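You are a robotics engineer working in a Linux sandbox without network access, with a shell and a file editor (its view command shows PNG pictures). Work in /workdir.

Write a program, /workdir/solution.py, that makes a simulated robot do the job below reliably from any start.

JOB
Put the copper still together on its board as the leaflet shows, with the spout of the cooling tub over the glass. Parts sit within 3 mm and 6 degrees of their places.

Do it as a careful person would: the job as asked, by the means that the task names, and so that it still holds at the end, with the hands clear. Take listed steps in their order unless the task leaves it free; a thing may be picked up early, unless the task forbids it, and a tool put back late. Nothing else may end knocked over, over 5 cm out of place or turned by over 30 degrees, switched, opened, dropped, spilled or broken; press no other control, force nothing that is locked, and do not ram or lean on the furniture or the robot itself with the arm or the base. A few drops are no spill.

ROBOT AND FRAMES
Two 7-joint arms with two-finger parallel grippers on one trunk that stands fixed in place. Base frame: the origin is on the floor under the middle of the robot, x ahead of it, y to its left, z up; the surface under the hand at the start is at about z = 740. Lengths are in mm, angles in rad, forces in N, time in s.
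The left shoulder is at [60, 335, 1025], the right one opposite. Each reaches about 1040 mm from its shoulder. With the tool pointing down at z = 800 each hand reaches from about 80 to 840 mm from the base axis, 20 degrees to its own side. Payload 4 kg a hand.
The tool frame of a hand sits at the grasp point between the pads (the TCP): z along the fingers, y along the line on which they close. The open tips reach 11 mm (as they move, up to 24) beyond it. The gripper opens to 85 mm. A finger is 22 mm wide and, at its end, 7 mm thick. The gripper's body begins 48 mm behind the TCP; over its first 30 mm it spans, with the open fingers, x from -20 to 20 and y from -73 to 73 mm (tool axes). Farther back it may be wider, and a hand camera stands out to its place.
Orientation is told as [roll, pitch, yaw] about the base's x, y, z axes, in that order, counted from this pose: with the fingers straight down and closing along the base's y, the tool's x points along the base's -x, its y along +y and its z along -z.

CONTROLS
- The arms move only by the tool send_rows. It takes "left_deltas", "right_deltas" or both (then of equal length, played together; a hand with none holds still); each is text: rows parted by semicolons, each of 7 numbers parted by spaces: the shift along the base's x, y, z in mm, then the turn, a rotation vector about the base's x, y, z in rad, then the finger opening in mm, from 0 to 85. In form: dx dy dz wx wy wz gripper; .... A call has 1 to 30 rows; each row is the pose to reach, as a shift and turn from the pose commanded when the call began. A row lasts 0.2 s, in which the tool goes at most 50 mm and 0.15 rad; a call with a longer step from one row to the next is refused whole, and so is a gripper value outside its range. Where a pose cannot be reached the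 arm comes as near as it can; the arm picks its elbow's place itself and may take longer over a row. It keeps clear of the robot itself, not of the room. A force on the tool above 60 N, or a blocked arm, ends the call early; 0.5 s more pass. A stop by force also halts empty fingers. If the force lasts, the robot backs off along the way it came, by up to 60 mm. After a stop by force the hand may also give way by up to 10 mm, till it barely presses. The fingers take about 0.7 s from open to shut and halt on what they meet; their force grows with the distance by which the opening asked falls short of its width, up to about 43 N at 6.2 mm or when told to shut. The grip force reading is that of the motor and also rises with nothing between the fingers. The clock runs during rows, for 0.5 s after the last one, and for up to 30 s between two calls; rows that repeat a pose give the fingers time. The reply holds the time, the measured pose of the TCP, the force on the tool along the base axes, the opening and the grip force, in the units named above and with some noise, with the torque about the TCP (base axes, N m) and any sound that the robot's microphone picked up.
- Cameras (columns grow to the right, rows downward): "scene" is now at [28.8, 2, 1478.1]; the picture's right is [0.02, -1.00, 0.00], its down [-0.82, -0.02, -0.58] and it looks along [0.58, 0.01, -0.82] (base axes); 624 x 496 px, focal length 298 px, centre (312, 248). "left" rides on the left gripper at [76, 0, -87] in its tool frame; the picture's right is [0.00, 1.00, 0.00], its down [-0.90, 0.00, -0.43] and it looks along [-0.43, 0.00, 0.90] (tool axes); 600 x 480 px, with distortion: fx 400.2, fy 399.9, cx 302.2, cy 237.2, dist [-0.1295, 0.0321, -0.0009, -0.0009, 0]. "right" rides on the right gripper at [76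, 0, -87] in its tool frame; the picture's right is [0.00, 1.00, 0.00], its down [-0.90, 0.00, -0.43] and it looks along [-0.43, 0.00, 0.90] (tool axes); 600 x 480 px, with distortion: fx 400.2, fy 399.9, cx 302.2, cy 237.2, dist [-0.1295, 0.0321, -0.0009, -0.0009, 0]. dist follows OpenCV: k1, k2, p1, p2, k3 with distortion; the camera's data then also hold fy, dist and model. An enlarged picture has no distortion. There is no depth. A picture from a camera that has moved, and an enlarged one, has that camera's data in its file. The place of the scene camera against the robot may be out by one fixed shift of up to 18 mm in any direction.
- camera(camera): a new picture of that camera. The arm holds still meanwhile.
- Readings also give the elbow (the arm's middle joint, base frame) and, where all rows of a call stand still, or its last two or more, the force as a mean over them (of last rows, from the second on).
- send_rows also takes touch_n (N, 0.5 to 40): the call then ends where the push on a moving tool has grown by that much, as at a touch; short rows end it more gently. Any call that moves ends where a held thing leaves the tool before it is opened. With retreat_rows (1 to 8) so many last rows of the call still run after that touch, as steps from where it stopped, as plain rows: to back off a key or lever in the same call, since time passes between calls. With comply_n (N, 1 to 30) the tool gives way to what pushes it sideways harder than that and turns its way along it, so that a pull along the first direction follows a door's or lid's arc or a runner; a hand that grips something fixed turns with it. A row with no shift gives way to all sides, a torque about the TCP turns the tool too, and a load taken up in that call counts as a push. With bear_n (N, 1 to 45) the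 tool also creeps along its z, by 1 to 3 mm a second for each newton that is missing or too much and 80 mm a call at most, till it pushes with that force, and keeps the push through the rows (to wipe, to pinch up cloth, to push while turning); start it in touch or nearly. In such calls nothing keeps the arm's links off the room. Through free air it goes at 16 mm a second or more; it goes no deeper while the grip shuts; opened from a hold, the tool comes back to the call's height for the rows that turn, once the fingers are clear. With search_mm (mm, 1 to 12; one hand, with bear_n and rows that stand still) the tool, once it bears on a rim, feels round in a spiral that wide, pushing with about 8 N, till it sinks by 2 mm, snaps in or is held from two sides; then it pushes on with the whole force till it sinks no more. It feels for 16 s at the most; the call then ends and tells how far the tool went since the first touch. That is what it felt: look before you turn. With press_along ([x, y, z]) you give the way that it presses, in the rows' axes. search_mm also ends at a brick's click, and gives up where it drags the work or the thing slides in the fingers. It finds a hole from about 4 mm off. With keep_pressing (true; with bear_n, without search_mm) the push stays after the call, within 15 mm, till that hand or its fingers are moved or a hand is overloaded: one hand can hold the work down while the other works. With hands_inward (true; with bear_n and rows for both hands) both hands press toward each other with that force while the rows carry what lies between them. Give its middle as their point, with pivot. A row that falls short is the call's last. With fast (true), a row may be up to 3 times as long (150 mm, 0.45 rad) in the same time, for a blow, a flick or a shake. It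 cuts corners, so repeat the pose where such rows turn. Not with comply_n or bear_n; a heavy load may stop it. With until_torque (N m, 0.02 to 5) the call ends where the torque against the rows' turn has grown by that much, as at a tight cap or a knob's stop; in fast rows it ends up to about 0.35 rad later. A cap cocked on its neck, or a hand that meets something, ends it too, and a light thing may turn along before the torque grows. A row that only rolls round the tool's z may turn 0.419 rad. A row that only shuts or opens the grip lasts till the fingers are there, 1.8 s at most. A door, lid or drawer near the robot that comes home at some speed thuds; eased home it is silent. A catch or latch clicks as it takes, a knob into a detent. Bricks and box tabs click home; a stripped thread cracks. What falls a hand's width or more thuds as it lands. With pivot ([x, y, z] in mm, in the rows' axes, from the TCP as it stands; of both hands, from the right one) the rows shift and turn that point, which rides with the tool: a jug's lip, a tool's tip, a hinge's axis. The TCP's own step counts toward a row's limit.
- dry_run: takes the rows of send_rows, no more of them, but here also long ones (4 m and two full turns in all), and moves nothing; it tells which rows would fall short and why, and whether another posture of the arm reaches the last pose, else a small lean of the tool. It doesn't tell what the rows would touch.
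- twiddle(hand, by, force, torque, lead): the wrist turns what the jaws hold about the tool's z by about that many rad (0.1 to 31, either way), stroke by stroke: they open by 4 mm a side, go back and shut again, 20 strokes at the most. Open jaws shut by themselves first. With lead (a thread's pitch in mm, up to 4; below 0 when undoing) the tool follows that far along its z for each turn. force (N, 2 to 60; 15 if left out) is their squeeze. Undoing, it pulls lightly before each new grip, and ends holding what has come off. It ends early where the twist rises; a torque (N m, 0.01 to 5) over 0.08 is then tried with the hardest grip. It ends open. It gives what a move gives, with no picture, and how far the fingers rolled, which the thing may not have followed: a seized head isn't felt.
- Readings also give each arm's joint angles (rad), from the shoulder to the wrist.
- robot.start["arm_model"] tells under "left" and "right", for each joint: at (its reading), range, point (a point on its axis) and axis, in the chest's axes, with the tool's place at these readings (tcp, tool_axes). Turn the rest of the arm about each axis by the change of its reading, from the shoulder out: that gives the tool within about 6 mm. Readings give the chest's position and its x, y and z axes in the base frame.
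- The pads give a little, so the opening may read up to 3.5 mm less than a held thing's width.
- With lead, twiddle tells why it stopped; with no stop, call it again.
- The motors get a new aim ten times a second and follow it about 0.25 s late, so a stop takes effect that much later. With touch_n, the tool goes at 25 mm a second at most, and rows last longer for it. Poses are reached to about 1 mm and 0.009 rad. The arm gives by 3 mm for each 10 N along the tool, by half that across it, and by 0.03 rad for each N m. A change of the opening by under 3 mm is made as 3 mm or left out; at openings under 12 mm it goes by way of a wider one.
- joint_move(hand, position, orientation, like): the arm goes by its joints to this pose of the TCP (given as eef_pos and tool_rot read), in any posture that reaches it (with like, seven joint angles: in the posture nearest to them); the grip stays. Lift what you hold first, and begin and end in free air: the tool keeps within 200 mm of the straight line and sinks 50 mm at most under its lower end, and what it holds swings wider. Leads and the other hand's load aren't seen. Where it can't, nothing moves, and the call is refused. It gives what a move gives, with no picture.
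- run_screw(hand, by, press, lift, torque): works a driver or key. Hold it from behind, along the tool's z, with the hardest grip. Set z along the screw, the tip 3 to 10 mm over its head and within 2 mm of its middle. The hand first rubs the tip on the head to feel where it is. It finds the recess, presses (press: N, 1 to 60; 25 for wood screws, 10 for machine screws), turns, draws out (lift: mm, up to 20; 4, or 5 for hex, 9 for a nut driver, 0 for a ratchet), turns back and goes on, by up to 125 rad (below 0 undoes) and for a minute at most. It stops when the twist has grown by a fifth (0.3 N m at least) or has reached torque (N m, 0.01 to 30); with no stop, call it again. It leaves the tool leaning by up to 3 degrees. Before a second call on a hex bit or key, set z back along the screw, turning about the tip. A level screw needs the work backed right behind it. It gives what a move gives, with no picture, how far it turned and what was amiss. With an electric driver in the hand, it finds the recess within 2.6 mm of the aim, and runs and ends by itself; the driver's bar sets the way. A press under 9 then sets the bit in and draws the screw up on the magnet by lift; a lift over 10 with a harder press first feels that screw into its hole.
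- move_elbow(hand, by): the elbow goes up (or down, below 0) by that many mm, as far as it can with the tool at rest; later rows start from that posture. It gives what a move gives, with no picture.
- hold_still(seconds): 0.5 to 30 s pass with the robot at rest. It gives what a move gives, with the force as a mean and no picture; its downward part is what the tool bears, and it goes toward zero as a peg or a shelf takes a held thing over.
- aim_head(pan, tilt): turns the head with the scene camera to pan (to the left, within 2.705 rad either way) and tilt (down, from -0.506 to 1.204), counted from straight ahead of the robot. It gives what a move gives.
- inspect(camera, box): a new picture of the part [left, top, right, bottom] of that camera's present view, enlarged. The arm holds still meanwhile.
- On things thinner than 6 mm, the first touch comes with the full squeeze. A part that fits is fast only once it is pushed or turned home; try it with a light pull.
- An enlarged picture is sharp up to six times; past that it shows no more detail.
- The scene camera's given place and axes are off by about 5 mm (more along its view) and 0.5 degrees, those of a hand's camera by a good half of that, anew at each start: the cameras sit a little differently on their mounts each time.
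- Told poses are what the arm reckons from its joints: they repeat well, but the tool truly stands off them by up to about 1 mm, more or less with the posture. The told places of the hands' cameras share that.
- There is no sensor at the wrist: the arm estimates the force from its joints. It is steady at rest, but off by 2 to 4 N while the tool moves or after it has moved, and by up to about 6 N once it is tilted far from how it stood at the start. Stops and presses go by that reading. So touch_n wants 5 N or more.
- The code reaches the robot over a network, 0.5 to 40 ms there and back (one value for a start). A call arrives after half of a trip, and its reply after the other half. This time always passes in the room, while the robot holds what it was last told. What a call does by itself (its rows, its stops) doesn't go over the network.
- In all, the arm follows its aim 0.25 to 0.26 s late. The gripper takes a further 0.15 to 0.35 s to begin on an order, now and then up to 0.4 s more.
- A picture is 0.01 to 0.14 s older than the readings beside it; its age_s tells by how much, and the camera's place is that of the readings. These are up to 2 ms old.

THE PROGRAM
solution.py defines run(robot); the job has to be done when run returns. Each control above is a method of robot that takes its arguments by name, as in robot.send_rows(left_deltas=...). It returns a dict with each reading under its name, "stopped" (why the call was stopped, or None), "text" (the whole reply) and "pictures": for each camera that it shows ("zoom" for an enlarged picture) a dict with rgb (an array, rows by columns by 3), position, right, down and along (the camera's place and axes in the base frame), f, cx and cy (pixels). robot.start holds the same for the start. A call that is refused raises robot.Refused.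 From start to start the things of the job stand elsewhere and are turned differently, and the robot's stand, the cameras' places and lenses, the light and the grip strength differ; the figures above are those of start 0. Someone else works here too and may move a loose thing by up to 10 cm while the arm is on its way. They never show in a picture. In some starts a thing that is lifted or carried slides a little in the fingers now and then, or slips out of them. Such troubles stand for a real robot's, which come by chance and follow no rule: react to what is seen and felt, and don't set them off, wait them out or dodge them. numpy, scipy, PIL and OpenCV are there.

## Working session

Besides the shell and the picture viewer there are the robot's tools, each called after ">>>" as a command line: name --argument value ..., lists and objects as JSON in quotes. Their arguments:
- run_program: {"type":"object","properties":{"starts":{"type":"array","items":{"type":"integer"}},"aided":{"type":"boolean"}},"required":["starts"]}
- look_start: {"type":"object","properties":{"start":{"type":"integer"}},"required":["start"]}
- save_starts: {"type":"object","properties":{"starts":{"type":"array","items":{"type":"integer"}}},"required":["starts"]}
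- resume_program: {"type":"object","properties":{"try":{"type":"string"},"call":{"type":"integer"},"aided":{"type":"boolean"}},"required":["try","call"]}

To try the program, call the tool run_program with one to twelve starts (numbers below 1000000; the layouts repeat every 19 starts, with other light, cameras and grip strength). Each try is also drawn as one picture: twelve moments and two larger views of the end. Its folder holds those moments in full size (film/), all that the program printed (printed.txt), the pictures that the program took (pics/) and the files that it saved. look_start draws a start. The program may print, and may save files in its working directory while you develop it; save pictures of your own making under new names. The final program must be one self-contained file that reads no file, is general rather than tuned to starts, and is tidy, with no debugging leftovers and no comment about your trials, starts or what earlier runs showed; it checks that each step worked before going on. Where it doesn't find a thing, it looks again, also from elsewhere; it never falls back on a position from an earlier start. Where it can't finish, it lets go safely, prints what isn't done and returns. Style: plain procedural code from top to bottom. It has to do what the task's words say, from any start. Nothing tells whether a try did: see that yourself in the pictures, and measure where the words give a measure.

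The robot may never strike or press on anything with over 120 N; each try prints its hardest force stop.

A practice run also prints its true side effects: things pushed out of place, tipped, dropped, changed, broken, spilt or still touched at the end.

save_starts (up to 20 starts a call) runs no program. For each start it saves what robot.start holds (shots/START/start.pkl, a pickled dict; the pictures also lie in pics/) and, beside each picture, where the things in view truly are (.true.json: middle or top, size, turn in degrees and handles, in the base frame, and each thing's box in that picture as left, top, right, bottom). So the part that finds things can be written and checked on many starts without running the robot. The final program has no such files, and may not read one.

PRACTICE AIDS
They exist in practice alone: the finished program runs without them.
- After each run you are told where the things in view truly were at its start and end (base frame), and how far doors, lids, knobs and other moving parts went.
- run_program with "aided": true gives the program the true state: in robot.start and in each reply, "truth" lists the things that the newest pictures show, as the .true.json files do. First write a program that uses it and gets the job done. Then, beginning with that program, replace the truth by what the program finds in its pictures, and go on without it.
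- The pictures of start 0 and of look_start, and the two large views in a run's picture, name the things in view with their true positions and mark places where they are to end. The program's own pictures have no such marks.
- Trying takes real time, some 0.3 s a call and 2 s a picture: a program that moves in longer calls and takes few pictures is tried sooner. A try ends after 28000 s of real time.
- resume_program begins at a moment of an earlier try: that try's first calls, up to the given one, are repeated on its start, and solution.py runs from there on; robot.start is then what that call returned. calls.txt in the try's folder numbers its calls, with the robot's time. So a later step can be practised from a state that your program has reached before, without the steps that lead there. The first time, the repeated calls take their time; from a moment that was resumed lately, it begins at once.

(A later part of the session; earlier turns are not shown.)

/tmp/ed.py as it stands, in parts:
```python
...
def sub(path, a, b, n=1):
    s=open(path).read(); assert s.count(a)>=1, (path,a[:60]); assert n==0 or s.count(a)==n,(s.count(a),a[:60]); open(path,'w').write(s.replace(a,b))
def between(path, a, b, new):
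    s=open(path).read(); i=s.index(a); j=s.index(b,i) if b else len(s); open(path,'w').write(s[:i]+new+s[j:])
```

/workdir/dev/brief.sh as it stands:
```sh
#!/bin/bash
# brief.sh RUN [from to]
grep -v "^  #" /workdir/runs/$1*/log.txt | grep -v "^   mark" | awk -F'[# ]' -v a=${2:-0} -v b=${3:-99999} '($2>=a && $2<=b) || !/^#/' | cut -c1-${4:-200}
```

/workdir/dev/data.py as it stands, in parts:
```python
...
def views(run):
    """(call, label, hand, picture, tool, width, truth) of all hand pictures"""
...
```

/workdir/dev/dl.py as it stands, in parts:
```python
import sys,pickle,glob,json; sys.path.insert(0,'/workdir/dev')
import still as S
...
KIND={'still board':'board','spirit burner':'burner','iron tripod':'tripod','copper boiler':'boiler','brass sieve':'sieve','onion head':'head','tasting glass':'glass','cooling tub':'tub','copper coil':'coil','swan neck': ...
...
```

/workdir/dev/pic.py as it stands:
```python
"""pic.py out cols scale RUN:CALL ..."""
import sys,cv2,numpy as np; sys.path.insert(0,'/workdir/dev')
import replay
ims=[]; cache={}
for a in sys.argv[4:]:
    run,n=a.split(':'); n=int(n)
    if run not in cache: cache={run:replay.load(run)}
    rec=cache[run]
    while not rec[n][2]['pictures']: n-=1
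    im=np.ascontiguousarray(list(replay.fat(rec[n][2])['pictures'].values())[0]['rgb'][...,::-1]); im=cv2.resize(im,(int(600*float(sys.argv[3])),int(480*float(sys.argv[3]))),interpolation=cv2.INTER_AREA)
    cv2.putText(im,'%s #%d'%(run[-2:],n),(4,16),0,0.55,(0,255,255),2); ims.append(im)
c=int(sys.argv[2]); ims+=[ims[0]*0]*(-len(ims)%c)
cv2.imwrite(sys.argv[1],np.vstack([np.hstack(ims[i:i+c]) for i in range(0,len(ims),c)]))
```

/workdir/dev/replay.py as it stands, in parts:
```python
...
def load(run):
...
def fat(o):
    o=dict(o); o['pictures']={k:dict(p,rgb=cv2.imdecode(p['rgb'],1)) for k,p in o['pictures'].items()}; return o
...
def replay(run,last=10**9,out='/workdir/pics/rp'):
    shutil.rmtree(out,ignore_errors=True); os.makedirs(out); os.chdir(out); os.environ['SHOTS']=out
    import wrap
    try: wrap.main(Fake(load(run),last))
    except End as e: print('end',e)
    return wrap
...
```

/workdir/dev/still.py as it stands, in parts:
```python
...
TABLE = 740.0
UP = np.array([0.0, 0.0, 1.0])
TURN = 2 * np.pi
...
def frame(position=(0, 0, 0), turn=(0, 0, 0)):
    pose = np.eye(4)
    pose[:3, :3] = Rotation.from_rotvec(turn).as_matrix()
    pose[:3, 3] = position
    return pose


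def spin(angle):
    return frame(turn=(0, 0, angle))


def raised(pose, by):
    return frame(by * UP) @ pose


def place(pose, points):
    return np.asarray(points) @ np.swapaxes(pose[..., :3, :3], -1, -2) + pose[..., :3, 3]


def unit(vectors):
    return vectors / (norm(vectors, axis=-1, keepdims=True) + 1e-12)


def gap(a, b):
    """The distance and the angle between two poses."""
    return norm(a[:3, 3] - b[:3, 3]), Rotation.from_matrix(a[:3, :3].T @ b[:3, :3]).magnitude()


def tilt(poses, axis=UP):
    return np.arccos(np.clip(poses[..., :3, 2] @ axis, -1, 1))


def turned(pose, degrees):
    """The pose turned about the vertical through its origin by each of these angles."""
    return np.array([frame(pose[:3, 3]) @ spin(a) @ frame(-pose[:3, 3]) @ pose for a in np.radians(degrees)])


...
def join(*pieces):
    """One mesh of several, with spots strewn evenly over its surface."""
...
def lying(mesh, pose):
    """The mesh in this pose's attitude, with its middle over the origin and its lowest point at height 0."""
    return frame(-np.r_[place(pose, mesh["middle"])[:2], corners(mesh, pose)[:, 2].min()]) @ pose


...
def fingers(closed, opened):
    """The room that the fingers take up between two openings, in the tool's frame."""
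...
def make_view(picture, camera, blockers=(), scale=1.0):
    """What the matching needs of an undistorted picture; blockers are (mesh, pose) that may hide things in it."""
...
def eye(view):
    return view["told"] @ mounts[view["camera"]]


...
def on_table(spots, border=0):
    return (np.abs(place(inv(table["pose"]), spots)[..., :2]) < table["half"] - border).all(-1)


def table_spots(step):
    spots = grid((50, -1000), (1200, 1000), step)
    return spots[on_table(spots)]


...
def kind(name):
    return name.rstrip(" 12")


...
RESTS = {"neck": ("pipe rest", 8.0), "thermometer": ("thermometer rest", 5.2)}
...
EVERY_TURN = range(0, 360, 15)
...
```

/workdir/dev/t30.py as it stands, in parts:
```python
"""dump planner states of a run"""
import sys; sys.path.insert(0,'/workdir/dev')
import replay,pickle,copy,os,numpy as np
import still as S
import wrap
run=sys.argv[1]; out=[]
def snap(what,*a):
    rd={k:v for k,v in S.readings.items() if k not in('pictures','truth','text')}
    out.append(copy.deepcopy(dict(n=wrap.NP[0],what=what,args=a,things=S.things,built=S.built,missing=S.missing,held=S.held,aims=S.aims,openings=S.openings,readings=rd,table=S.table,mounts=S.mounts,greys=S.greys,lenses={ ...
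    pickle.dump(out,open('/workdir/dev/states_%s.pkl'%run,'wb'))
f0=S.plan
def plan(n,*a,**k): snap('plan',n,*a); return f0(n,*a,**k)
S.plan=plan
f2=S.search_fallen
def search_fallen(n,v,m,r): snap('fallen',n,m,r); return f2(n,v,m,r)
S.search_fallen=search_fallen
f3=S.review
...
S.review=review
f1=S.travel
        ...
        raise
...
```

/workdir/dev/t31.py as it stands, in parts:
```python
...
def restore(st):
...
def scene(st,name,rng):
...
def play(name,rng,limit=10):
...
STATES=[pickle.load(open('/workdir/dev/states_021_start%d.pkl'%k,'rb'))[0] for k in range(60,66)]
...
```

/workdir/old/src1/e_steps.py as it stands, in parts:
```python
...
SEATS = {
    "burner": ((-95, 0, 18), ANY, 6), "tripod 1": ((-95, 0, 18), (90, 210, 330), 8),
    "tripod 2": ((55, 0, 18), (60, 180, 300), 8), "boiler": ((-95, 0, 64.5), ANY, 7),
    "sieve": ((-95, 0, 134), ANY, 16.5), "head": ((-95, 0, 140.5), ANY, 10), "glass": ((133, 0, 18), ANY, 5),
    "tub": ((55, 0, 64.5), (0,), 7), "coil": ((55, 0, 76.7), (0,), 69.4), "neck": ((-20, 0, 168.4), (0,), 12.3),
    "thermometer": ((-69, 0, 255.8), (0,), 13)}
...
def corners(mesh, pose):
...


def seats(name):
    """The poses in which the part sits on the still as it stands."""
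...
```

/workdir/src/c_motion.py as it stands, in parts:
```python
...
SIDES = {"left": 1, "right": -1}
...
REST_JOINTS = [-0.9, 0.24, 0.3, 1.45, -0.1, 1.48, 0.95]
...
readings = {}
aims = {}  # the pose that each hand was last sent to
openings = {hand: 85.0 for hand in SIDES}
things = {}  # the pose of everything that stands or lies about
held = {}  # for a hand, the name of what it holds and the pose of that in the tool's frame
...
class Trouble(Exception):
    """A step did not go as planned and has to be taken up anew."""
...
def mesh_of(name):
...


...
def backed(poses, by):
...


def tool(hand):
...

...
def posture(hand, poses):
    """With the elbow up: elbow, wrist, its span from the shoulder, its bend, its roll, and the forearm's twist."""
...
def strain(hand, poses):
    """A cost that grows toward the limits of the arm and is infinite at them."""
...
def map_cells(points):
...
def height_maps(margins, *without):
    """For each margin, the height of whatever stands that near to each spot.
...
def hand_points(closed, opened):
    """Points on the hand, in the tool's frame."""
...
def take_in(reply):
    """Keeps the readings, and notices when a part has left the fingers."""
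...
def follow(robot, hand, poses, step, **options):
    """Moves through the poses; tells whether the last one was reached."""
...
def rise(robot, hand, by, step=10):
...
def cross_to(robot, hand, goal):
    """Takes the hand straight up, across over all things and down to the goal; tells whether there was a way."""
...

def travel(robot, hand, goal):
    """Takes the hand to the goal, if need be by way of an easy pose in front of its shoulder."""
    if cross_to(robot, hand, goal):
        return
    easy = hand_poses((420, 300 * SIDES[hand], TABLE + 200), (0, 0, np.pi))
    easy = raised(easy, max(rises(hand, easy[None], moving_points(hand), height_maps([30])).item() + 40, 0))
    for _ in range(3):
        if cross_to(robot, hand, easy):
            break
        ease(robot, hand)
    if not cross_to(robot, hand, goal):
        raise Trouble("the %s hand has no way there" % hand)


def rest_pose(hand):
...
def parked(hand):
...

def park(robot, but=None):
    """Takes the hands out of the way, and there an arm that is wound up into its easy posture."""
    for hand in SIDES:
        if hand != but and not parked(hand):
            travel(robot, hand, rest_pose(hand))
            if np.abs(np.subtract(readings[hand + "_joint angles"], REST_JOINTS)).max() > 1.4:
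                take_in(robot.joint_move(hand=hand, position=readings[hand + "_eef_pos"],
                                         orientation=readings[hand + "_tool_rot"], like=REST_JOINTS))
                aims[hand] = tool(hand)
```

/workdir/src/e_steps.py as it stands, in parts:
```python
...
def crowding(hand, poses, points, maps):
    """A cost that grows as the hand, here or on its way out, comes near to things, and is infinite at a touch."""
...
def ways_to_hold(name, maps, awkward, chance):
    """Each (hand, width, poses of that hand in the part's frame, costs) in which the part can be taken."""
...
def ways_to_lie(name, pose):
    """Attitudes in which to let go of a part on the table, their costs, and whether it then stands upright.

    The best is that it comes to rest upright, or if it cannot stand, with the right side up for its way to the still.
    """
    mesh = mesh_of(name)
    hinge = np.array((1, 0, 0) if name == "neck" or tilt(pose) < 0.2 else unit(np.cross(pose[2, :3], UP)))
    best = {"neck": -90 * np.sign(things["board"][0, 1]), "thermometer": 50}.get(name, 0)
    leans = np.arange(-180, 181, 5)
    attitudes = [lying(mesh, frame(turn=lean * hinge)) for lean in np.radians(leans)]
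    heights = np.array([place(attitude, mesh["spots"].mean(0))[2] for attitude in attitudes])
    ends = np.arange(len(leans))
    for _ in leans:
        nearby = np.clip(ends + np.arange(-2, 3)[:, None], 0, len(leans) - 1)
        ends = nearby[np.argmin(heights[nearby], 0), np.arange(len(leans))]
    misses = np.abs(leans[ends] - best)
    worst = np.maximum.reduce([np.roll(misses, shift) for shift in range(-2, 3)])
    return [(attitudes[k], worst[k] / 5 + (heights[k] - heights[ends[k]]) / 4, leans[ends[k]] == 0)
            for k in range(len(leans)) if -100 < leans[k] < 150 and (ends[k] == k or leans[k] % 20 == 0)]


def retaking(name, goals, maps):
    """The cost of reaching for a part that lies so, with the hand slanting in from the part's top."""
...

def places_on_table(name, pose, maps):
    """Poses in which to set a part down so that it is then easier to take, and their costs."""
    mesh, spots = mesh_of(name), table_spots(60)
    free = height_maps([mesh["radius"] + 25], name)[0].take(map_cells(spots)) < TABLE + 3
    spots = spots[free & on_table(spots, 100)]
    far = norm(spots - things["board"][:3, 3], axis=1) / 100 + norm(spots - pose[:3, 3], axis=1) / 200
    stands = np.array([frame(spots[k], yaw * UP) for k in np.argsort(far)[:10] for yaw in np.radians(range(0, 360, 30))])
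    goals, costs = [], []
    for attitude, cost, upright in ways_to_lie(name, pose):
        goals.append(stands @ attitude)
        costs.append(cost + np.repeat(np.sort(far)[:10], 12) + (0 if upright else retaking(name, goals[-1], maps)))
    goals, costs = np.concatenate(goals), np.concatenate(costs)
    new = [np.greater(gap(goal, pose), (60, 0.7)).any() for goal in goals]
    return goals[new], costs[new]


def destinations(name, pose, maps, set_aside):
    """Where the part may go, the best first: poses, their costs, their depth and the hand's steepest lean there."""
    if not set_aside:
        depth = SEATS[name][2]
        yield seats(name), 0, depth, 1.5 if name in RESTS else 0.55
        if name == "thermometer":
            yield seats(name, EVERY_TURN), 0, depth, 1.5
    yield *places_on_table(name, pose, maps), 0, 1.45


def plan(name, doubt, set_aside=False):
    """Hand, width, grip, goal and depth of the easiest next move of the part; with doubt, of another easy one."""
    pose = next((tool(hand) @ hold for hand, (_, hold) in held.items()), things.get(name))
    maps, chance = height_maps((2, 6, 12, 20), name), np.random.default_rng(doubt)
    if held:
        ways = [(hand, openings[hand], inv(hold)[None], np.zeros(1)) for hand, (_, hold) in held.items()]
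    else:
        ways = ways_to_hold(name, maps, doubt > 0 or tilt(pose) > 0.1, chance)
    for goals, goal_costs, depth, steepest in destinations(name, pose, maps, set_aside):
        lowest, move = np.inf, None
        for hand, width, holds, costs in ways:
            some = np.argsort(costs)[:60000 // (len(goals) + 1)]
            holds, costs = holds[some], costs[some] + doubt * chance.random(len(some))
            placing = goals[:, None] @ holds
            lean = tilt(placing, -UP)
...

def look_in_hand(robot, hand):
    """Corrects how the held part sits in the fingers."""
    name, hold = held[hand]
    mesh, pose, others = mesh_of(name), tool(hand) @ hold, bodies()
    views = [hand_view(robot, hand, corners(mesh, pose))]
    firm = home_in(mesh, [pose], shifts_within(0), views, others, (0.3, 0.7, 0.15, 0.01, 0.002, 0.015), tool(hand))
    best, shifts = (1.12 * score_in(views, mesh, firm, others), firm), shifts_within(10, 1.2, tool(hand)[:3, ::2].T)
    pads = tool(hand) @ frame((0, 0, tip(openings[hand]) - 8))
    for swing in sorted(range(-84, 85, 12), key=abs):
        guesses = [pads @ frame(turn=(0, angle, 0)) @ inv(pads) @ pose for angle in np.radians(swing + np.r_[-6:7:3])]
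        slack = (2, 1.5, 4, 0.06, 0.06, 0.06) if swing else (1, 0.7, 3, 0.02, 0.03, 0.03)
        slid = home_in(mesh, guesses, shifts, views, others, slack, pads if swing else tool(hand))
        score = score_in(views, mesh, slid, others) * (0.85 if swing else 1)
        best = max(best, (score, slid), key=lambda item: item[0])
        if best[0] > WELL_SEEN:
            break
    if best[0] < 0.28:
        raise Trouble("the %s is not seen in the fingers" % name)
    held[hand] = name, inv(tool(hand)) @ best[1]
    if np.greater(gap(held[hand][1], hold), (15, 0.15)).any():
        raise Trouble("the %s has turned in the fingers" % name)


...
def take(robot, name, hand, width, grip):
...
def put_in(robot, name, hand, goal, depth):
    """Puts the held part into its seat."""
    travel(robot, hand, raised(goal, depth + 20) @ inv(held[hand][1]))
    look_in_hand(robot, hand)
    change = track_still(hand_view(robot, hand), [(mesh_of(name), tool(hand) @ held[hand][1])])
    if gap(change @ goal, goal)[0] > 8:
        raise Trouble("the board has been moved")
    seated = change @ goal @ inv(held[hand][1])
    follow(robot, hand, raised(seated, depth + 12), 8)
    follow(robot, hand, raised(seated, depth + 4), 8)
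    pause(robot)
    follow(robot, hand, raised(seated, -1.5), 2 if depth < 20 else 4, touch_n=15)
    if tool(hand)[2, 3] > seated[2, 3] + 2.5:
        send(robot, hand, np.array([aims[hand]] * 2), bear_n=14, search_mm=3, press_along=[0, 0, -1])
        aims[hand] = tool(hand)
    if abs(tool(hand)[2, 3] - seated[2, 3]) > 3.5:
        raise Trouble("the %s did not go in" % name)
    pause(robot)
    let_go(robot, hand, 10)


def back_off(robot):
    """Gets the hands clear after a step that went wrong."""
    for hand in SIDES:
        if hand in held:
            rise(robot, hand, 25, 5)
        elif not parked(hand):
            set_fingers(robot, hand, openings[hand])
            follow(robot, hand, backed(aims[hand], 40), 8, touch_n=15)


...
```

```bash
cd /workdir && export OMP_NUM_THREADS=1 && mkdir -p /tmp/olddev && cp dev/*.py /tmp/olddev/ && (python dev/t30.py 022_start70 760 > /tmp/o70 2>&1; python dev/t30.py 022_start67 640 > /tmp/o67 2>&1) & 
cd /workdir && export OMP_NUM_THREADS=1 && (python dev/t30.py 022_start71 740 > /tmp/o71 2>&1; python dev/t30.py 022_start66 700 > /tmp/o66 2>&1) &
cd /workdir; dev/brief.sh 022_start70 660 760 230 | head -40; dev/brief.sh 022_start66 605 700 230 | head -30
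```

```text
DROPS glass sieve neck thermometer
mounts {'scene': ([-4.7, 9.4, -7.8], [0.5, -0.1, -0.0]), 'left': ([1.4, 0.9, -4.2], [0.1, 0.2, 0.0]), 'right': ([-1.1, -3.5, 6.0], [-0.2, 0.1, 0.1])} board ([403.7, 39.1, 740.0], [-0.0, -0.0, -88.1])
rss 338
#662 inhand thermometer 0.74 change ([2.1, 0.8, -2.6], [0.9, 0.1, 0.1]) ([-0.6, -1.5, 2.7], 1.0)
#662 PLAN thermometer 0 left 30 depth 13 tipz 15.4 lean [0.0, 0.02] span/bend/roll/twist [[489.0, 517.0], [0.7, 1.3], [1.3, 0.9], [-0.0, -0.0]]  0.0s
#664 DROP thermometer [334.0, 88.0, 1008.0]
#664 PRINT Trying again: the thermometer slipped out of the fingers
#678 review [] [0.63, 0.59, 0.65, 0.74, 0.47, 0.6]
#682 seek thermometer left False 0.16 
#682 fallen left [(0.43, [286.0, -112.0, 771.0], 149), (0.36, [293.0, -121.0, 781.0], 104), (0.05, [259.0, 164.0, 768.0], 150)] 13s
#690 fallen left [(0.49, [282.0, -112.0, 771.0], 165), (0.47, [282.0, -117.0, 774.0], 169), (0.47, [282.0, -114.0, 771.0], 168)] 2s
#695 fallen left [(0.62, [271.0, -114.0, 771.0], 150), (0.6, [273.0, -112.0, 770.0], 150), (0.5, [273.0, -109.0, 767.0], 139)] 2s
#695 examine thermometer True 3 views [0.16, 0.22, 0.14, 0.14, 0.26, 0.25, 0.36, 0.41, 0.37, 0.19, 0.17, 0.43, 0.32, 0.37, 0.24, 0.28, 0.31, 0.28, 0.3, 0.2] ([279.1, -114.0, 774.4], [-177.3, -0.6, -153.8]) ('TILT 180/177 mid', [-2
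#695 PLAN thermometer 0 left 6 depth 0 tipz 9.0 lean [0.13, 1.23] span/bend/roll/twist [[553.0, 500.0], [1.0, 1.2], [0.0, -2.5], [-0.0, -1.6]] ([587.0, 33.5, 759.4], [-100.2, -12.5, -165.1]) 2.5s
#699 track thermometer left False 0.32 ([279.1, -114.0, 774.4], [-177.3, -0.6, -153.8]) ('TILT 180/177 mid', [-2.7, -222.6, -1.6])
#699 PRINT Trying again: the thermometer is not where it was
#707 seek thermometer left False 0.15 
#707 fallen left [(0.41, [283.0, -16.0, 788.0], 162), (0.41, [281.0, -118.0, 770.0], 165), (0.4, [278.0, -17.0, 785.0], 120)] 8s
#715 fallen left [(0.43, [288.0, 2.0, 793.0], 143), (0.4, [279.0, -5.0, 784.0], 108), (0.39, [289.0, -5.0, 787.0], 150)] 2s
#720 fallen left [(0.49, [271.0, -9.0, 772.0], 153), (0.47, [269.0, -12.0, 771.0], 135), (0.39, [272.0, -5.0, 750.0], 74)] 2s
#720 examine thermometer True 3 views [0.09, 0.0, 0.01, 0.01, 0.09, 0.05, 0.07, 0.05, 0.14, 0.1, 0.1, 0.06, 0.17, 0.08, 0.2, 0.19, 0.11, 0.12, 0.26, 0.26, 0.19, 0.39, 0.12] ([270.2, -1.5, 734.2], [93.7, -0.0, 3.8]) ('TILT 180/94 m
#720 PRINT Trying again: there is no way to move the thermometer
#731 fallen left [(0.39, [281.0, -1.0, 774.0], 134), (0.38, [281.0, -2.0, 772.0], 137), (0.37, [276.0, -11.0, 766.0], 108)] 2s
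#736 examine thermometer True 3 views [0.2, 0.21, 0.35, 0.29, 0.09, 0.14, 0.09, 0.18, 0.35, 0.41, 0.4, 0.4, 0.13, 0.34] ([274.9, -1.4, 734.7], [93.7, -0.1, 4.6]) ('TILT 180/94 mid', [-6.0, -123.3, -28.2]) off 
#736 PRINT Trying again: there is no way to move the thermometer
#743 examine thermometer False 1 views [0.2, 0.19]
#748 seek thermometer left False 0.19 
#748 fallen left [(0.47, [271.0, 135.0, 755.0], 92), (0.46, [271.0, 113.0, 756.0], 95), (0.46, [282.0, -120.0, 771.0], 164)] 11s
#756 fallen left [(0.38, [271.0, 146.0, 777.0], 93), (0.38, [284.0, 133.0, 754.0], 91), (0.37, [271.0, 145.0, 803.0], 103)] 2s
VERDICT BAD ['thermometer'] burn 0.3/0 trip 0.8/0 trip 0.2/0 boil 1.3/0 siev 1.4/0 head 2.1/0 glas 0.4/0 tub 0.8/1 coil 2.2/0 neck 2.5/0 ther 304.8/90 rss 521 t 3106
real 3726 s
DROPS sieve thermometer glass neck
mounts {'scene': ([4.0, 14.8, 0.9], [0.5, -0.2, -0.3]), 'left': ([-0.6, -2.3, -0.5], [0.1, 0.2, -0.4]), 'right': ([1.0, 2.6, -4.1], [-0.1, 0.3, -0.5])} board ([415.4, -14.3, 740.0], [0.0, 0.0, -90.0])
rss 343
#607 inhand thermometer 0.62 change ([-0.3, -0.0, 0.0], [-0.0, 0.0, 0.0]) ([-1.1, 0.1, 0.5], 1.0)
#607 PLAN thermometer 0 right 30 depth 13 tipz 18.3 lean [0.0, 0.0] span/bend/roll/twist [[487.0, 617.0], [0.7, 1.4], [1.3, 0.5], [0.0, -0.0]]  0.0s
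#609 DROP thermometer [598.0, -162.0, 812.0]
#609 PRINT Trying again: the thermometer slipped out of the fingers
#624 review [] [0.69, 0.64, 0.65, 0.75, 0.48, 0.61]
#628 seek thermometer right False 0.28 
#628 fallen right [(0.56, [594.0, -189.0, 771.0], 168), (0.53, [594.0, -186.0, 772.0], 166), (0.51, [593.0, -191.0, 771.0], 169)] 7s
#641 examine thermometer True 3 views [0.64, 0.44, 0.65, 0.64, 0.64, 0.63, 0.62, 0.62, 0.63, 0.62, 0.61, 0.61, 0.61, 0.61, 0.61] ([591.4, -188.1, 769.5], [179.7, 0.5, -154.8]) ([55.4, 77.9, 10.5], -70.0) off 
#641 PLAN thermometer 0 right 30 depth 0 tipz 25.0 lean [0.16, 0.52] span/bend/roll/twist [[596.0, 549.0], [1.0, 0.8], [0.6, 1.9], [-0.1, 0.8]] ([590.2, -49.0, 770.4], [157.9, 34.2, -124.7]) 5.0s
#645 track thermometer right True 0.65 ([591.4, -187.2, 769.5], [179.7, 0.5, -154.8]) ([55.4, 78.8, 10.5], -70.0)
#649 track thermometer right True 0.44 ([591.7, -186.9, 769.5], [179.7, 0.5, -154.8]) ([55.7, 79.1, 10.5], -70.0)
#656 inhand thermometer 0.57 change ([-1.5, -1.4, 3.6], [0.2, -1.1, 1.5]) ('TILT 180/180 mid', [-1.9, -0.8, -1.9])
#656 PRINT Trying again: there is no way to move the thermometer
#657 PRINT Trying again: there is no way to move the thermometer
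#658 PRINT Trying again: there is no way to move the thermometer
#659 PRINT Trying again: there is no way to move the thermometer
#660 PRINT Trying again: there is no way to move the thermometer
#661 PRINT Trying again: there is no way to move the thermometer
#662 PRINT Trying again: there is no way to move the thermometer
#663 PRINT Trying again: there is no way to move the thermometer
#664 PRINT Trying again: there is no way to move the thermometer
#665 PRINT Trying again: there is no way to move the thermometer
#666 PRINT Trying again: there is no way to move the thermometer
#667 PRINT Trying again: there is no way to move the thermometer
#668 PRINT Trying again: there is no way to move the thermometer
#669 PRINT Trying again: there is no way to move the thermometer
#670 PRINT Trying again: there is no way to move the thermometer
```

```bash
cd /workdir && cat dev/ed.py dev/mk.sh dev/dl.py | head -70; cat > /tmp/e1.py <<'E'
import sys; sys.path.insert(0,'/workdir/dev')
from ed import *
p='/workdir/src/e_steps.py'
sub(p,'''    return [(attitudes[k], worst[k] / 5 + (heights[k] - heights[ends[k]]) / 4, leans[ends[k]] == 0)
            for k in range(len(leans)) if -100 < leans[k] < 150 and (ends[k] == k or leans[k] % 20 == 0)]
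''','''    costs = worst / 5 + (heights - heights[ends]) / 4
    return [(attitudes[k], costs[k], leans[ends[k]] == 0)
            for k in np.argsort(costs) if leans[k] > -100 and (ends[k] == k or leans[k] % 20 == 0)]
''')
between(p,'def places_on_table','def look_in_hand','''def places_on_table(name, pose, maps):
    """For each attitude, poses in which to set a part down so that it is then easier to take, and their costs."""
    mesh, spots = mesh_of(name), table_spots(60)
    free = height_maps([mesh["radius"] + 25], name)[0].take(map_cells(spots)) < TABLE + 3
    spots = spots[free & on_table(spots, 100)]
    far = norm(spots - things["board"][:3, 3], axis=1) / 100 + norm(spots - pose[:3, 3], axis=1) / 200
    stands = np.array([frame(spot, yaw * UP) for spot in spots[np.argsort(far)[:10]] for yaw in np.arange(12) * TURN / 12])
    for attitude, cost, upright in ways_to_lie(name, pose):
        goals = stands @ attitude
        costs = cost + np.repeat(np.sort(far)[:10], 12) + (0 if upright else retaking(name, goals, maps))
        new = [np.greater(gap(goal, pose), (60, 0.7)).any() for goal in goals]
        yield goals[new], costs[new]


def destinations(name, pose, maps, set_aside):
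    """Where the part may go, the best first: equally tilted poses, their costs and depth, the hand's steepest lean."""
    if not set_aside:
        depth = SEATS[name][2]
        yield seats(name), np.zeros(1), depth, 1.5 if name in RESTS else 0.55
        if name == "thermometer":
            yield seats(name, EVERY_TURN), np.zeros(1), depth, 1.5
    for goals, costs in places_on_table(name, pose, maps):
        yield goals, costs, 0, 1.45


def plan(name, doubt, set_aside=False):
    """Hand, width, grip, goal and depth of the easiest next move of the part; with doubt, of another easy one."""
    pose = next((tool(hand) @ hold for hand, (_, hold) in held.items()), things.get(name))
    maps, chance = height_maps((2, 6, 12, 20), name), np.random.default_rng(doubt)
    if held:
        ways = [(hand, openings[hand], inv(hold)[None], np.zeros(1)) for hand, (_, hold) in held.items()]
    else:
        ways = ways_to_hold(name, maps, doubt > 0 or tilt(pose) > 0.1, chance)
    lowest, move = np.inf, None
    for goals, goal_costs, depth, steepest in destinations(name, pose, maps, set_aside):
        goal_costs = goal_costs + doubt * chance.random(len(goals))
        for hand, width, holds, costs in ways:
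            points, placing = hand_points(width, width + 10), goals[0] @ holds
            lean, bottom = tilt(placing, -UP), (placing[:, 2, :3] @ points[::3].T).min(1) + placing[:, 2, 3]
            costs = costs + 5 * lean ** 2 + doubt * chance.random(len(costs))
            costs[(lean > steepest) | (bottom < TABLE + (1 if held else 3))] = np.inf
            some = np.argsort(costs)[:min(np.sum(costs + goal_costs.min() < lowest), 30000 // len(goals))]
            holds, placing = holds[some], goals[:, None] @ holds[some]
            cost = (costs[some] + goal_costs[:, None] + strain(hand, placing)
                    + np.maximum(strain(hand, raised(placing, depth + 30)), strain(hand, backed(placing, 55)))
                    + 0.15 * np.abs(posture(hand, placing)[4] - posture(hand, pose @ holds)[4]))
            order = np.argsort(cost, None)
            for first in range(0, len(order), 200):
                i, k = np.unravel_index(order[first:first + 200], cost.shape)
                if cost[i[0], k[0]] >= lowest:
                    break
                total = cost[i, k] + crowding(hand, placing[i, k], points, maps)
                if total.min() < lowest:
                    j = np.argmin(total)
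                    lowest, move = total[j], (hand, width, holds[k[j]], goals[i[j]], depth)
        if move and depth:
            break
    if not move:
        raise Trouble("there is no way to move the %s" % name)
    return move


''')
sub(p,'''    if abs(tool(hand)[2, 3] - seated[2, 3]) > 3.5:
''','''    if abs(tool(hand)[2, 3] - seated[2, 3]) > 3.5:
        follow(robot, hand, raised(seated, depth + 20), 5)
''')
sub(p,'''        if hand in held:
            rise(robot, hand, 25, 5)
        elif not parked(hand):
''','''        if hand not in held and not parked(hand):
''')
sub(p,'"""Gets the hands clear after a step that went wrong."""','"""Gets the empty hands clear after a step that went wrong."""')
p='/workdir/src/c_motion.py'
sub(p,'''def travel(robot, hand, goal):''','''def unwind(robot, hand, height):
    """Brings an arm that is wound up into its easy posture, with the hand at this height."""
    if np.abs(np.subtract(readings[hand + "_joint angles"], REST_JOINTS)).max() > 1.4:
        rise(robot, hand, height - aims[hand][2, 3], 26)
        take_in(robot.joint_move(hand=hand, position=readings[hand + "_eef_pos"],
                                 orientation=readings[hand + "_tool_rot"], like=REST_JOINTS))
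        aims[hand] = tool(hand)


def travel(robot, hand, goal):''')
sub(p,'''        if cross_to(robot, hand, easy):
            break
''','''        if cross_to(robot, hand, easy):
            unwind(robot, hand, TABLE + 430)
            break
''')
between(p,'def park(','\0','''def park(robot, but=None):
    for hand in SIDES:
        if hand != but and not parked(hand):
            travel(robot, hand, rest_pose(hand))
            unwind(robot, hand, rest_pose(hand)[2, 3])
''') if False else None
s=open(p).read(); i=s.index('def park(')
open(p,'w').write(s[:i]+'''def park(robot, but=None):
    for hand in SIDES:
        if hand != but and not parked(hand):
            travel(robot, hand, rest_pose(hand))
            unwind(robot, hand, rest_pose(hand)[2, 3])
''')
E
sleep 240; cat /tmp/o70 /tmp/o71 /tmp/o66 /tmp/o67; ls -la dev/states_022*
```

```text
import re
def sub(path, a, b, n=1):
    s=open(path).read(); assert s.count(a)>=1, (path,a[:60]); assert n==0 or s.count(a)==n,(s.count(a),a[:60]); open(path,'w').write(s.replace(a,b))
def between(path, a, b, new):
    s=open(path).read(); i=s.index(a); j=s.index(b,i) if b else len(s); open(path,'w').write(s[:i]+new+s[j:])
#!/bin/bash
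cat /workdir/src/[a-z]_*.py > /workdir/dev/still.py
import sys,pickle,glob,json; sys.path.insert(0,'/workdir/dev')
import still as S
from still import *
from rect import mont
np.set_printoptions(precision=2,suppress=True,linewidth=200)
KIND={'still board':'board','spirit burner':'burner','iron tripod':'tripod','copper boiler':'boiler','brass sieve':'sieve','onion head':'head','tasting glass':'glass','cooling tub':'tub','copper coil':'coil','swan neck':'neck','dial thermometer':'thermometer','cider bottle':'bottle'}
def tp(t):
    k=KIND.get(t['name'],t['name']); P=frame([*t['centre'][:2],t['foot_top_z'][0]],[0,0,np.radians(t['yaw'])])
    return k,P@frame([{'tub':-13.5,'tripod':-3.6}.get(k,0),0,0])
def draw(v,items,gamma=0.75):
    rgb=np.asarray(v['picture']['rgb']); sc=rgb.shape[1]/v['size'][0]
    im=np.ascontiguousarray((255*(rgb/255)**gamma).astype(np.uint8))
    for n,(m,P) in enumerate(items):
        pts=outline(m,P,v,[x for j,x in enumerate(items) if j!=n],count=600)[0]
        for p in (pixels(v,place(inv(eye(v))@P,pts))+0.5)*sc-0.5: cv2.circle(im,(int(p[0]*16),int(p[1]*16)),11,(0,255,255),-1,cv2.LINE_AA,4)
    return im
SURV=sorted(glob.glob('/workdir/runs/011_*/views.pkl')+glob.glob('/workdir/runs/012_*/views.pkl'))
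def stitch(pics,f=900.):
    c=pics[0]; H,W=c['rgb'].shape[:2]
    lo=np.array([-min(c['cx']/c['f'],1.2),-0.68]); hi=np.array([min(c['cx']/c['f'],1.2),0.5]); size=((hi-lo)*f).astype(int); cx,cy=-lo*f
    out=np.zeros((size[1],size[0],3),np.uint8)
    for p in pics:
        s=f/p['f']; M=np.array([[s,0,cx-0.5-s*(p['cx']-0.5)],[0,s,cy-0.5-s*(p['cy']-0.5)]])
        cv2.warpAffine(np.ascontiguousarray(p['rgb']),M,tuple(map(int,size)),out,cv2.INTER_CUBIC,cv2.BORDER_TRANSPARENT)
    return dict(c,rgb=out,f=f,cx=cx,cy=cy)
end at 761: inspect
end at 741: dry_run
VERDICT BAD ['thermometer'] burn 0.0/0 trip 1.4/0 trip 0.4/0 boil 2.1/0 siev 1.4
-rw-r--r-- 1 agent agent 477265 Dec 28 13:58 dev/states_022_start66.pkl
-rw-r--r-- 1 agent agent 254033 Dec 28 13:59 dev/states_022_start67.pkl
-rw-r--r-- 1 agent agent 416226 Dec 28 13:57 dev/states_022_start70.pkl
-rw-r--r-- 1 agent agent 384790 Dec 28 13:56 dev/states_022_start71.pkl
```

```bash
cd /workdir && diff -rq src old/src4; ls -la /tmp/e1.py; pgrep -af t30.py; cat /tmp/o67 | cut -c1-200; ls -la dev/states_022*
```

```text
-rw-r--r-- 1 agent agent 5978 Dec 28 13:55 /tmp/e1.py
end at 641: dry_run
-rw-r--r-- 1 agent agent 477265 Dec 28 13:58 dev/states_022_start66.pkl
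-rw-r--r-- 1 agent agent 339090 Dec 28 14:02 dev/states_022_start67.pkl
-rw-r--r-- 1 agent agent 416226 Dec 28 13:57 dev/states_022_start70.pkl
-rw-r--r-- 1 agent agent 384790 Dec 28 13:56 dev/states_022_start71.pkl
```

```bash
cd /workdir && export OMP_NUM_THREADS=1 && python /tmp/e1.py && cat > /tmp/e2.py <<'E'
import sys; sys.path.insert(0,'/workdir/dev')
from ed import *
p='/workdir/src/e_steps.py'
sub(p,'''    stands = np.array([frame(spot, yaw * UP) for spot in spots[np.argsort(far)[:10]] for yaw in np.arange(12) * TURN / 12])
''','''    near = np.argsort(far)[:10]
    stands = np.reshape([turned(frame(spot), range(0, 360, 30)) for spot in spots[near]], (-1, 4, 4))
''')
sub(p,'''np.repeat(np.sort(far)[:10], 12)''','''np.repeat(far[near], 12)''')
sub(p,'''        yield goals[new], costs[new]
''','''        if any(new):
            yield goals[new], costs[new]
''')
E
python /tmp/e2.py && dev/mk.sh && cat > dev/t35.py <<'E'
"""offline: dial-down thermometer"""
import sys; sys.path.insert(0,'/workdir/dev')
from t31 import *
name='thermometer'; res=[]
for k in range(int(sys.argv[1])):
    rng=np.random.default_rng(k); scene(STATES[k%6],name,rng); m=mesh_of(name); P=S.things[name]
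    p=place(P,m['middle']); p[2]=corners(m,P)[:,2].min()
    S.things[name]=frame(p)@spin(rng.uniform(0,6))@lying(m,frame(turn=(np.pi,0,0))); t0=time.time()
    ok,steps=play(name,rng); print(k,ok,p.round(),' '.join(steps)[:170],'%.0fs'%(time.time()-t0),flush=True)
E
timeout 500 python dev/t35.py 14
```

```text
0 False [ 404. -247.  740.] 180 X X X 9s
1 False [ 615. -104.  740.] 180 X X X 9s
2 False [586.  80. 740.] 180 X X X 8s
3 False [354. -73. 758.] 180 X X X 4s
4 False [ 378. -308.  740.] 180 X X X 4s
5 False [ 410. -327.  740.] 180 X X X 7s
6 False [ 472. -309.  740.] 180 X X X 8s
7 False [ 595. -151.  740.] 180 X X X 8s
8 False [648.  85. 740.] 180 X X X 8s
9 False [ 259. -381.  740.] 180 X X X 5s
10 False [ 331. -348.  740.] 180 X X X 5s
11 False [ 406. -446.  740.] 180 X X X 6s
12 False [ 400. -296.  740.] 180 X X X 8s
13 False [582. -95. 740.] 180 X X X 7s
```

```bash
cd /workdir && export OMP_NUM_THREADS=1 && cat > /tmp/d1.py <<'E'
import sys; sys.path.insert(0,'/workdir/dev')
from t31 import *
name='thermometer'; k=1
rng=np.random.default_rng(k); scene(STATES[k%6],name,rng); m=mesh_of(name); P=S.things[name]
p=place(P,m['middle']); p[2]=corners(m,P)[:,2].min()
P=S.things[name]=frame(p)@spin(rng.uniform(0,6))@lying(m,frame(turn=(np.pi,0,0)))
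maps=height_maps((2,6,12,20),name)
ways=ways_to_hold(name,maps,True,np.random.default_rng(0))
for h,w,holds,c in ways: print(h,w,len(holds),'max lean %.2f'%tilt(P@holds,-UP).max(),c.min())
for a,c,u in ways_to_lie(name,P):
    out=[]
    for h,w,holds,cc in ways:
        pl=frame((0,0,TABLE))@a@holds; pts=hand_points(w,w+10); b=(pl[:,2,:3]@pts[::3].T).min(1)+pl[:,2,3]-TABLE; ok=tilt(pl,-UP)<1.45
        out.append('%s:%.0f'%(w,b[ok].max() if ok.any() else -99))
    print('%.0f'%np.degrees(tilt(a)),'%.1f'%c,u,out)
E
python /tmp/d1.py
```

```text
right 30 189 max lean 0.52 3.5000000000000018
left 30 131 max lean 0.52 7.283638995085791
right 30 2820 max lean 1.05 10.25
right 6 301 max lean 1.22 10.700000000000001
left 30 2048 max lean 1.05 10.821846967914684
left 6 174 max lean 1.05 10.821846967914686
0 10.0 True ['30:-99', '30:-99', '30:-99', '6:-99', '30:-99', '6:-99']
0 10.0 True ['30:-99', '30:-99', '30:-99', '6:-99', '30:-99', '6:-99']
0 10.0 True ['30:-99', '30:-99', '30:-99', '6:-99', '30:-99', '6:-99']
0 10.0 True ['30:-99', '30:-99', '30:-99', '6:-99', '30:-99', '6:-99']
0 10.0 True ['30:-99', '30:-99', '30:-99', '6:-99', '30:-99', '6:-99']
0 10.0 True ['30:-99', '30:-99', '30:-99', '6:-99', '30:-99', '6:-99']
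0 10.0 True ['30:-99', '30:-99', '30:-99', '6:-99', '30:-99', '6:-99']
0 10.0 True ['30:-99', '30:-99', '30:-99', '6:-99', '30:-99', '6:-99']
0 10.0 True ['30:-99', '30:-99', '30:-99', '6:-99', '30:-99', '6:-99']
0 10.0 True ['30:-99', '30:-99', '30:-99', '6:-99', '30:-99', '6:-99']
0 10.0 True ['30:-99', '30:-99', '30:-99', '6:-99', '30:-99', '6:-99']
0 10.0 True ['30:-99', '30:-99', '30:-99', '6:-99', '30:-99', '6:-99']
0 10.0 True ['30:-99', '30:-99', '30:-99', '6:-99', '30:-99', '6:-99']
0 10.0 True ['30:-99', '30:-99', '30:-99', '6:-99', '30:-99', '6:-99']
```

```bash
cd /workdir && export OMP_NUM_THREADS=1 && cat > /tmp/e3.py <<'E'
import sys; sys.path.insert(0,'/workdir/dev')
from ed import *
p='/workdir/src/e_steps.py'
sub(p,'''    hinge = np.array((1, 0, 0) if name == "neck" or tilt(pose) < 0.2 else unit(np.cross(pose[2, :3], UP)))
''','''    hinge = np.cross(next((-hold[2, :3] for _, hold in held.values()), pose[2, :3]), UP)
    hinge = np.eye(3)[0] if name == "neck" or norm(hinge) < 0.2 else unit(hinge)
''')
E
python /tmp/e3.py && dev/mk.sh && python /tmp/d1.py && timeout 500 python dev/t35.py 14
```

```text
right 30 189 max lean 0.52 3.5000000000000018
left 30 131 max lean 0.52 7.283638995085791
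right 30 2820 max lean 1.05 10.25
right 6 301 max lean 1.22 10.700000000000001
left 30 2048 max lean 1.05 10.821846967914684
left 6 174 max lean 1.05 10.821846967914686
50 0.0 False ['30:-99', '30:-99', '30:-99', '6:-99', '30:-30', '6:-61']
60 0.2 False ['30:-99', '30:-99', '30:-23', '6:-38', '30:-7', '6:-35']
40 0.6 False ['30:-99', '30:-99', '30:-99', '6:-99', '30:-67', '6:-83']
20 1.3 False ['30:-99', '30:-99', '30:-99', '6:-99', '30:-99', '6:-99']
90 8.0 False ['30:-2', '30:-2', '30:5', '6:4', '30:5', '6:4']
80 8.1 False ['30:-8', '30:-8', '30:2', '6:-4', '30:3', '6:-1']
100 8.3 False ['30:0', '30:0', '30:11', '6:15', '30:11', '6:15']
50 20.0 False ['30:-99', '30:-99', '30:-29', '6:-38', '30:-99', '6:-99']
60 20.2 False ['30:-99', '30:-99', '30:-8', '6:-10', '30:-99', '6:-99']
40 20.6 False ['30:-99', '30:-99', '30:-68', '6:-61', '30:-99', '6:-99']
20 21.3 False ['30:-99', '30:-99', '30:-99', '6:-99', '30:-99', '6:-99']
0 21.5 False ['30:-99', '30:-99', '30:-99', '6:-99', '30:-99', '6:-99']
160 27.1 False ['30:7', '30:7', '30:13', '6:25', '30:13', '6:25']
140 27.8 False ['30:8', '30:8', '30:14', '6:25', '30:15', '6:25']
90 28.0 False ['30:-2', '30:-30', '30:5', '6:6', '30:-18', '6:-32']
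120 28.1 False ['30:10', '30:10', '30:13', '6:21', '30:14', '6:22']
80 28.1 False ['30:-8', '30:-99', '30:2', '6:1', '30:-25', '6:-99']
180 46.0 False ['30:3', '30:3', '30:10', '6:23', '30:10', '6:23']
0 True [ 404. -247.  740.] 180 [30 0.52 0.87] 100>90 [30 0.87 0.70] 6s
1 True [ 615. -104.  740.] 180 [30 0.52 0.87] 100>90 [30 0.70 0.87] 6s
2 True [586.  80. 740.] 180 [6 0.35 1.05] 100>90 [30 0.70 0.87] 6s
3 True [354. -73. 758.] 180 [30 0.70 0.72] 100>90 [30 0.87 0.70] 4s
4 True [ 378. -308.  740.] 180 [30 0.35 0.28] 160>180 [30 0.53 0.87] 100>90 [30 0.87 0.70] 7s
5 True [ 410. -327.  740.] 180 [6 0.87 0.53] 100>90 [30 1.22 0.35] 5s
6 True [ 472. -309.  740.] 180 [30 1.05 0.39] 100>90 [30 0.87 0.70] 5s
7 True [ 595. -151.  740.] 180 [6 0.87 0.53] 100>90 [30 1.22 0.35] 6s
8 True [648.  85. 740.] 180 [30 0.00 0.35] 160>180 [30 1.05 0.39] 100>90 [30 0.70 0.87] 9s
9 True [ 259. -381.  740.] 180 [30 0.87 0.53] 100>90 [30 1.22 0.35] 5s
10 True [ 331. -348.  740.] 180 [30 0.87 0.53] 100>90 [30 0.70 0.87] 5s
11 True [ 406. -446.  740.] 180 [6 0.87 0.53] 100>90 [30 0.70 0.87] 5s
12 True [ 400. -296.  740.] 180 [30 0.00 0.35] 160>180 [30 1.05 0.39] 100>90 [30 0.70 0.87] 9s
13 True [582. -95. 740.] 180 [30 0.00 0.35] 160>180 [30 0.53 0.87] 100>90 [30 0.70 0.87] 8s
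```

```bash
cd /workdir && export OMP_NUM_THREADS=1 && cat > dev/t36.py <<'E'
"""offline: search_fallen on recorded views. t36.py [names]"""
import sys; sys.path.insert(0,'/workdir/dev')
from t31 import *
import replay,os
def cases():
    if os.path.exists('/workdir/dev/fallen.pkl'): return pickle.load(open('/workdir/dev/fallen.pkl','rb'))
    out=[]
    for s in (66,67,70,71):
        rec=replay.load('022_start%d'%s); known={}
        for st in pickle.load(open('/workdir/dev/states_022_start%d.pkl'%s,'rb')):
            if st['what']!='fallen': continue
            n=st['n']
            if rec[n][0]!='inspect' or rec[n][1]['camera']=='scene': continue
            tr=[t for t in rec[n][2].get('truth') or []]
            out.append((s,n,st,rec[n],tr))
    pickle.dump(out,open('/workdir/dev/fallen.pkl','wb')); return out
def view_of(st,r):
    restore(st); S.greys.update(st['greys']); hand=r[1]['camera']; w=round(S.readings[hand+'_gripper_width'])
    return make_view(replay.fat(r[2])['pictures']['zoom'],hand,[(fingers(max(w-1,0),w+2),tool(hand))])
if __name__=='__main__':
    f0=S.search; got={}
    def se(*a,**k): got['o']=f0(*a,**k); return got['o']
    S.search=se
    for s,n,st,r,tr in cases():
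        name,mid,rad=st['args']
        if sys.argv[1:] and name not in sys.argv[1:]: continue
        v=view_of(st,r); t=[t for t in tr if KIND.get(t['name'])==kind(name)]; t0=time.process_time()
        o=S.search_fallen(name,v,mid,rad); sc={id(P):x for x,P in got['o']}
        def d(P):
            c=corners(mesh_of(name),P); return norm((c.min(0)+c.max(0))/2-t[0]['centre']) if t else -1
        print(s,n,name[:5],rad,'true %s'%('t%d d%d'%(t[0]['tilt'],norm((t[0]['centre']-mid)[:2])) if t else None),'|',' '.join('%.2f:%d/%d'%(sc[id(P)],d(P),np.degrees(tilt(P))) for P in o),'%.0fs'%(time.process_time()-t0),flush=True)
E
timeout 570 python dev/t36.py thermometer glass sieve > /tmp/f_old1 2>&1 &
cd /workdir && OMP_NUM_THREADS=1; sleep 45; OMP_NUM_THREADS=1 timeout 520 python dev/t36.py neck > /tmp/f_old2 2>&1; wait; cat /tmp/f_old1 /tmp/f_old2
```

```text
66 363 glass 250 true t0 d52 | 0.30:2/0 0.30:3/10 0.29:15/145 0.29:3/12 1s
66 628 therm 250 true None | 0.56:-1/168 0.53:-1/166 0.51:-1/169 0.51:-1/166 11s
67 350 glass 250 true t85 d101 | 0.19:6/81 1s
67 358 glass 50 true t85 d1 | 0.36:3/82 0.31:5/31 0.30:5/100 0.29:1/156 2s
67 363 glass 50 true t85 d1 | 0.29:4/84 0.19:15/86 1s
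70 373 glass 250 true t85 d172 | 0.31:8/96 0.27:7/114 0.27:14/66 0.25:2/92 1s
70 381 glass 50 true t85 d0 | 0.48:7/82 0.42:2/88 0.37:4/83 0.33:2/102 1s
70 682 therm 250 true t180 d57 | 0.43:224/149 0.36:230/103 12s
70 690 therm 50 true t180 d232 | 0.49:223/165 0.47:221/168 0.47:222/167 0.45:223/150 2s
70 695 therm 50 true t180 d222 | 0.62:222/149 0.60:224/150 0.50:226/139 0.48:221/152 2s
70 707 therm 250 true t180 d222 | 0.41:118/161 0.41:220/165 0.40:140/119 0.40:132/102 9s
70 715 therm 50 true t180 d122 | 0.43:117/143 0.40:115/108 0.39:117/150 0.38:114/161 2s
70 720 therm 50 true t180 d117 | 0.49:116/153 0.47:114/134 0.39:113/74 0.38:124/89 2s
70 731 therm 50 true t180 d124 | 0.39:123/134 0.38:122/136 0.37:118/108 0.37:121/147 2s
70 748 therm 250 true t180 d123 | 0.47:31/91 0.46:9/95 0.46:222/164 0.43:223/167 16s
70 756 therm 50 true t180 d32 | 0.38:40/93 0.38:40/91 0.37:52/102 0.34:43/88 3s
71 264 sieve 250 true t0 d66 | 0.75:16/148 0.74:14/145 0.74:21/178 0.74:23/165 2s
71 272 sieve 50 true t0 d4 | 0.66:1/0 0.58:28/178 0.57:28/178 0.57:30/175 2s
71 384 glass 250 true t85 d83 | 0.19:2/91 1s
71 392 glass 50 true t85 d0 | 0.54:2/87 0.47:7/77 0.39:7/95 0.37:9/111 1s
71 397 glass 50 true t85 d0 | 0.44:4/91 0.34:9/102 0.34:5/77 0.26:7/97 1s
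71 683 therm 250 true None | 0.47:-1/103 0.45:-1/148 0.42:-1/150 0.41:-1/148 12s
71 691 therm 50 true None | 0.47:-1/138 0.47:-1/151 0.46:-1/151 0.44:-1/150 2s
71 696 therm 50 true None | 0.46:-1/85 0.41:-1/162 0.40:-1/105 0.36:-1/92 3s
71 701 therm 250 true None | 0.43:-1/142 0.38:-1/83 0.38:-1/133 0.18:-1/149 13s
71 710 therm 50 true None | 0.63:-1/163 0.59:-1/156 0.57:-1/158 0.55:-1/150 3s
71 715 therm 50 true None | 0.56:-1/166 0.55:-1/165 0.53:-1/163 0.51:-1/156 3s
71 731 therm 250 true None | 0.44:-1/110 0.43:-1/106 0.40:-1/148 0.38:-1/107 11s
71 740 therm 50 true None | 0.47:-1/152 0.44:-1/161 0.44:-1/149 0.43:-1/151 2s
66 534 neck 250 true t69 d28 | 0.45:5/70 0.41:10/67 0.27:3/83 0.24:16/89 16s
66 547 neck 50 true t69 d0 | 0.57:4/70 0.42:3/89 0.31:13/64 0.28:17/75 5s
67 553 neck 250 true None | 0.38:-1/26 0.27:-1/25 0.26:-1/26 0.23:-1/26 31s
67 561 neck 50 true t35 d144 | 0.22:675/6 0.20:681/12 0.19:673/175 0.18:677/0 6s
67 566 neck 50 true None |  2s
67 571 neck 250 true t35 d186 | 0.29:682/16 0.26:677/15 0.21:723/17 0.20:721/10 16s
67 579 neck 50 true None | 0.28:-1/22 0.25:-1/19 0.23:-1/27 0.22:-1/165 9s
67 584 neck 50 true None |  2s
67 588 neck 250 true None |  12s
67 608 neck 50 true None | 0.19:-1/58 0.18:-1/56 2s
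67 613 neck 50 true None | 0.28:-1/119 0.27:-1/104 0.25:-1/104 0.20:-1/15 3s
70 578 neck 250 true t73 d55 | 0.19:253/10 17s
70 586 neck 50 true t73 d128 | 0.19:84/2 0.18:107/2 0.18:90/2 3s
70 591 neck 50 true t73 d70 | 0.23:51/33 0.23:24/27 0.23:47/40 0.23:39/30 2s
70 596 neck 250 true t73 d55 | 0.35:7/75 0.35:10/66 0.27:6/100 0.25:13/101 15s
70 604 neck 50 true t73 d3 | 0.57:3/73 0.57:4/72 0.44:3/83 0.43:12/84 3s
71 589 neck 250 true t111 d50 | 0.48:7/107 0.37:19/88 0.32:15/93 0.31:8/119 14s
```

```bash
cd /workdir && export OMP_NUM_THREADS=1 && python dev/pic.py pics/a.png 2 0.9 022_start70:682 022_start70:748 022_start71:683 022_start66:628
```

```text
(no output)
```

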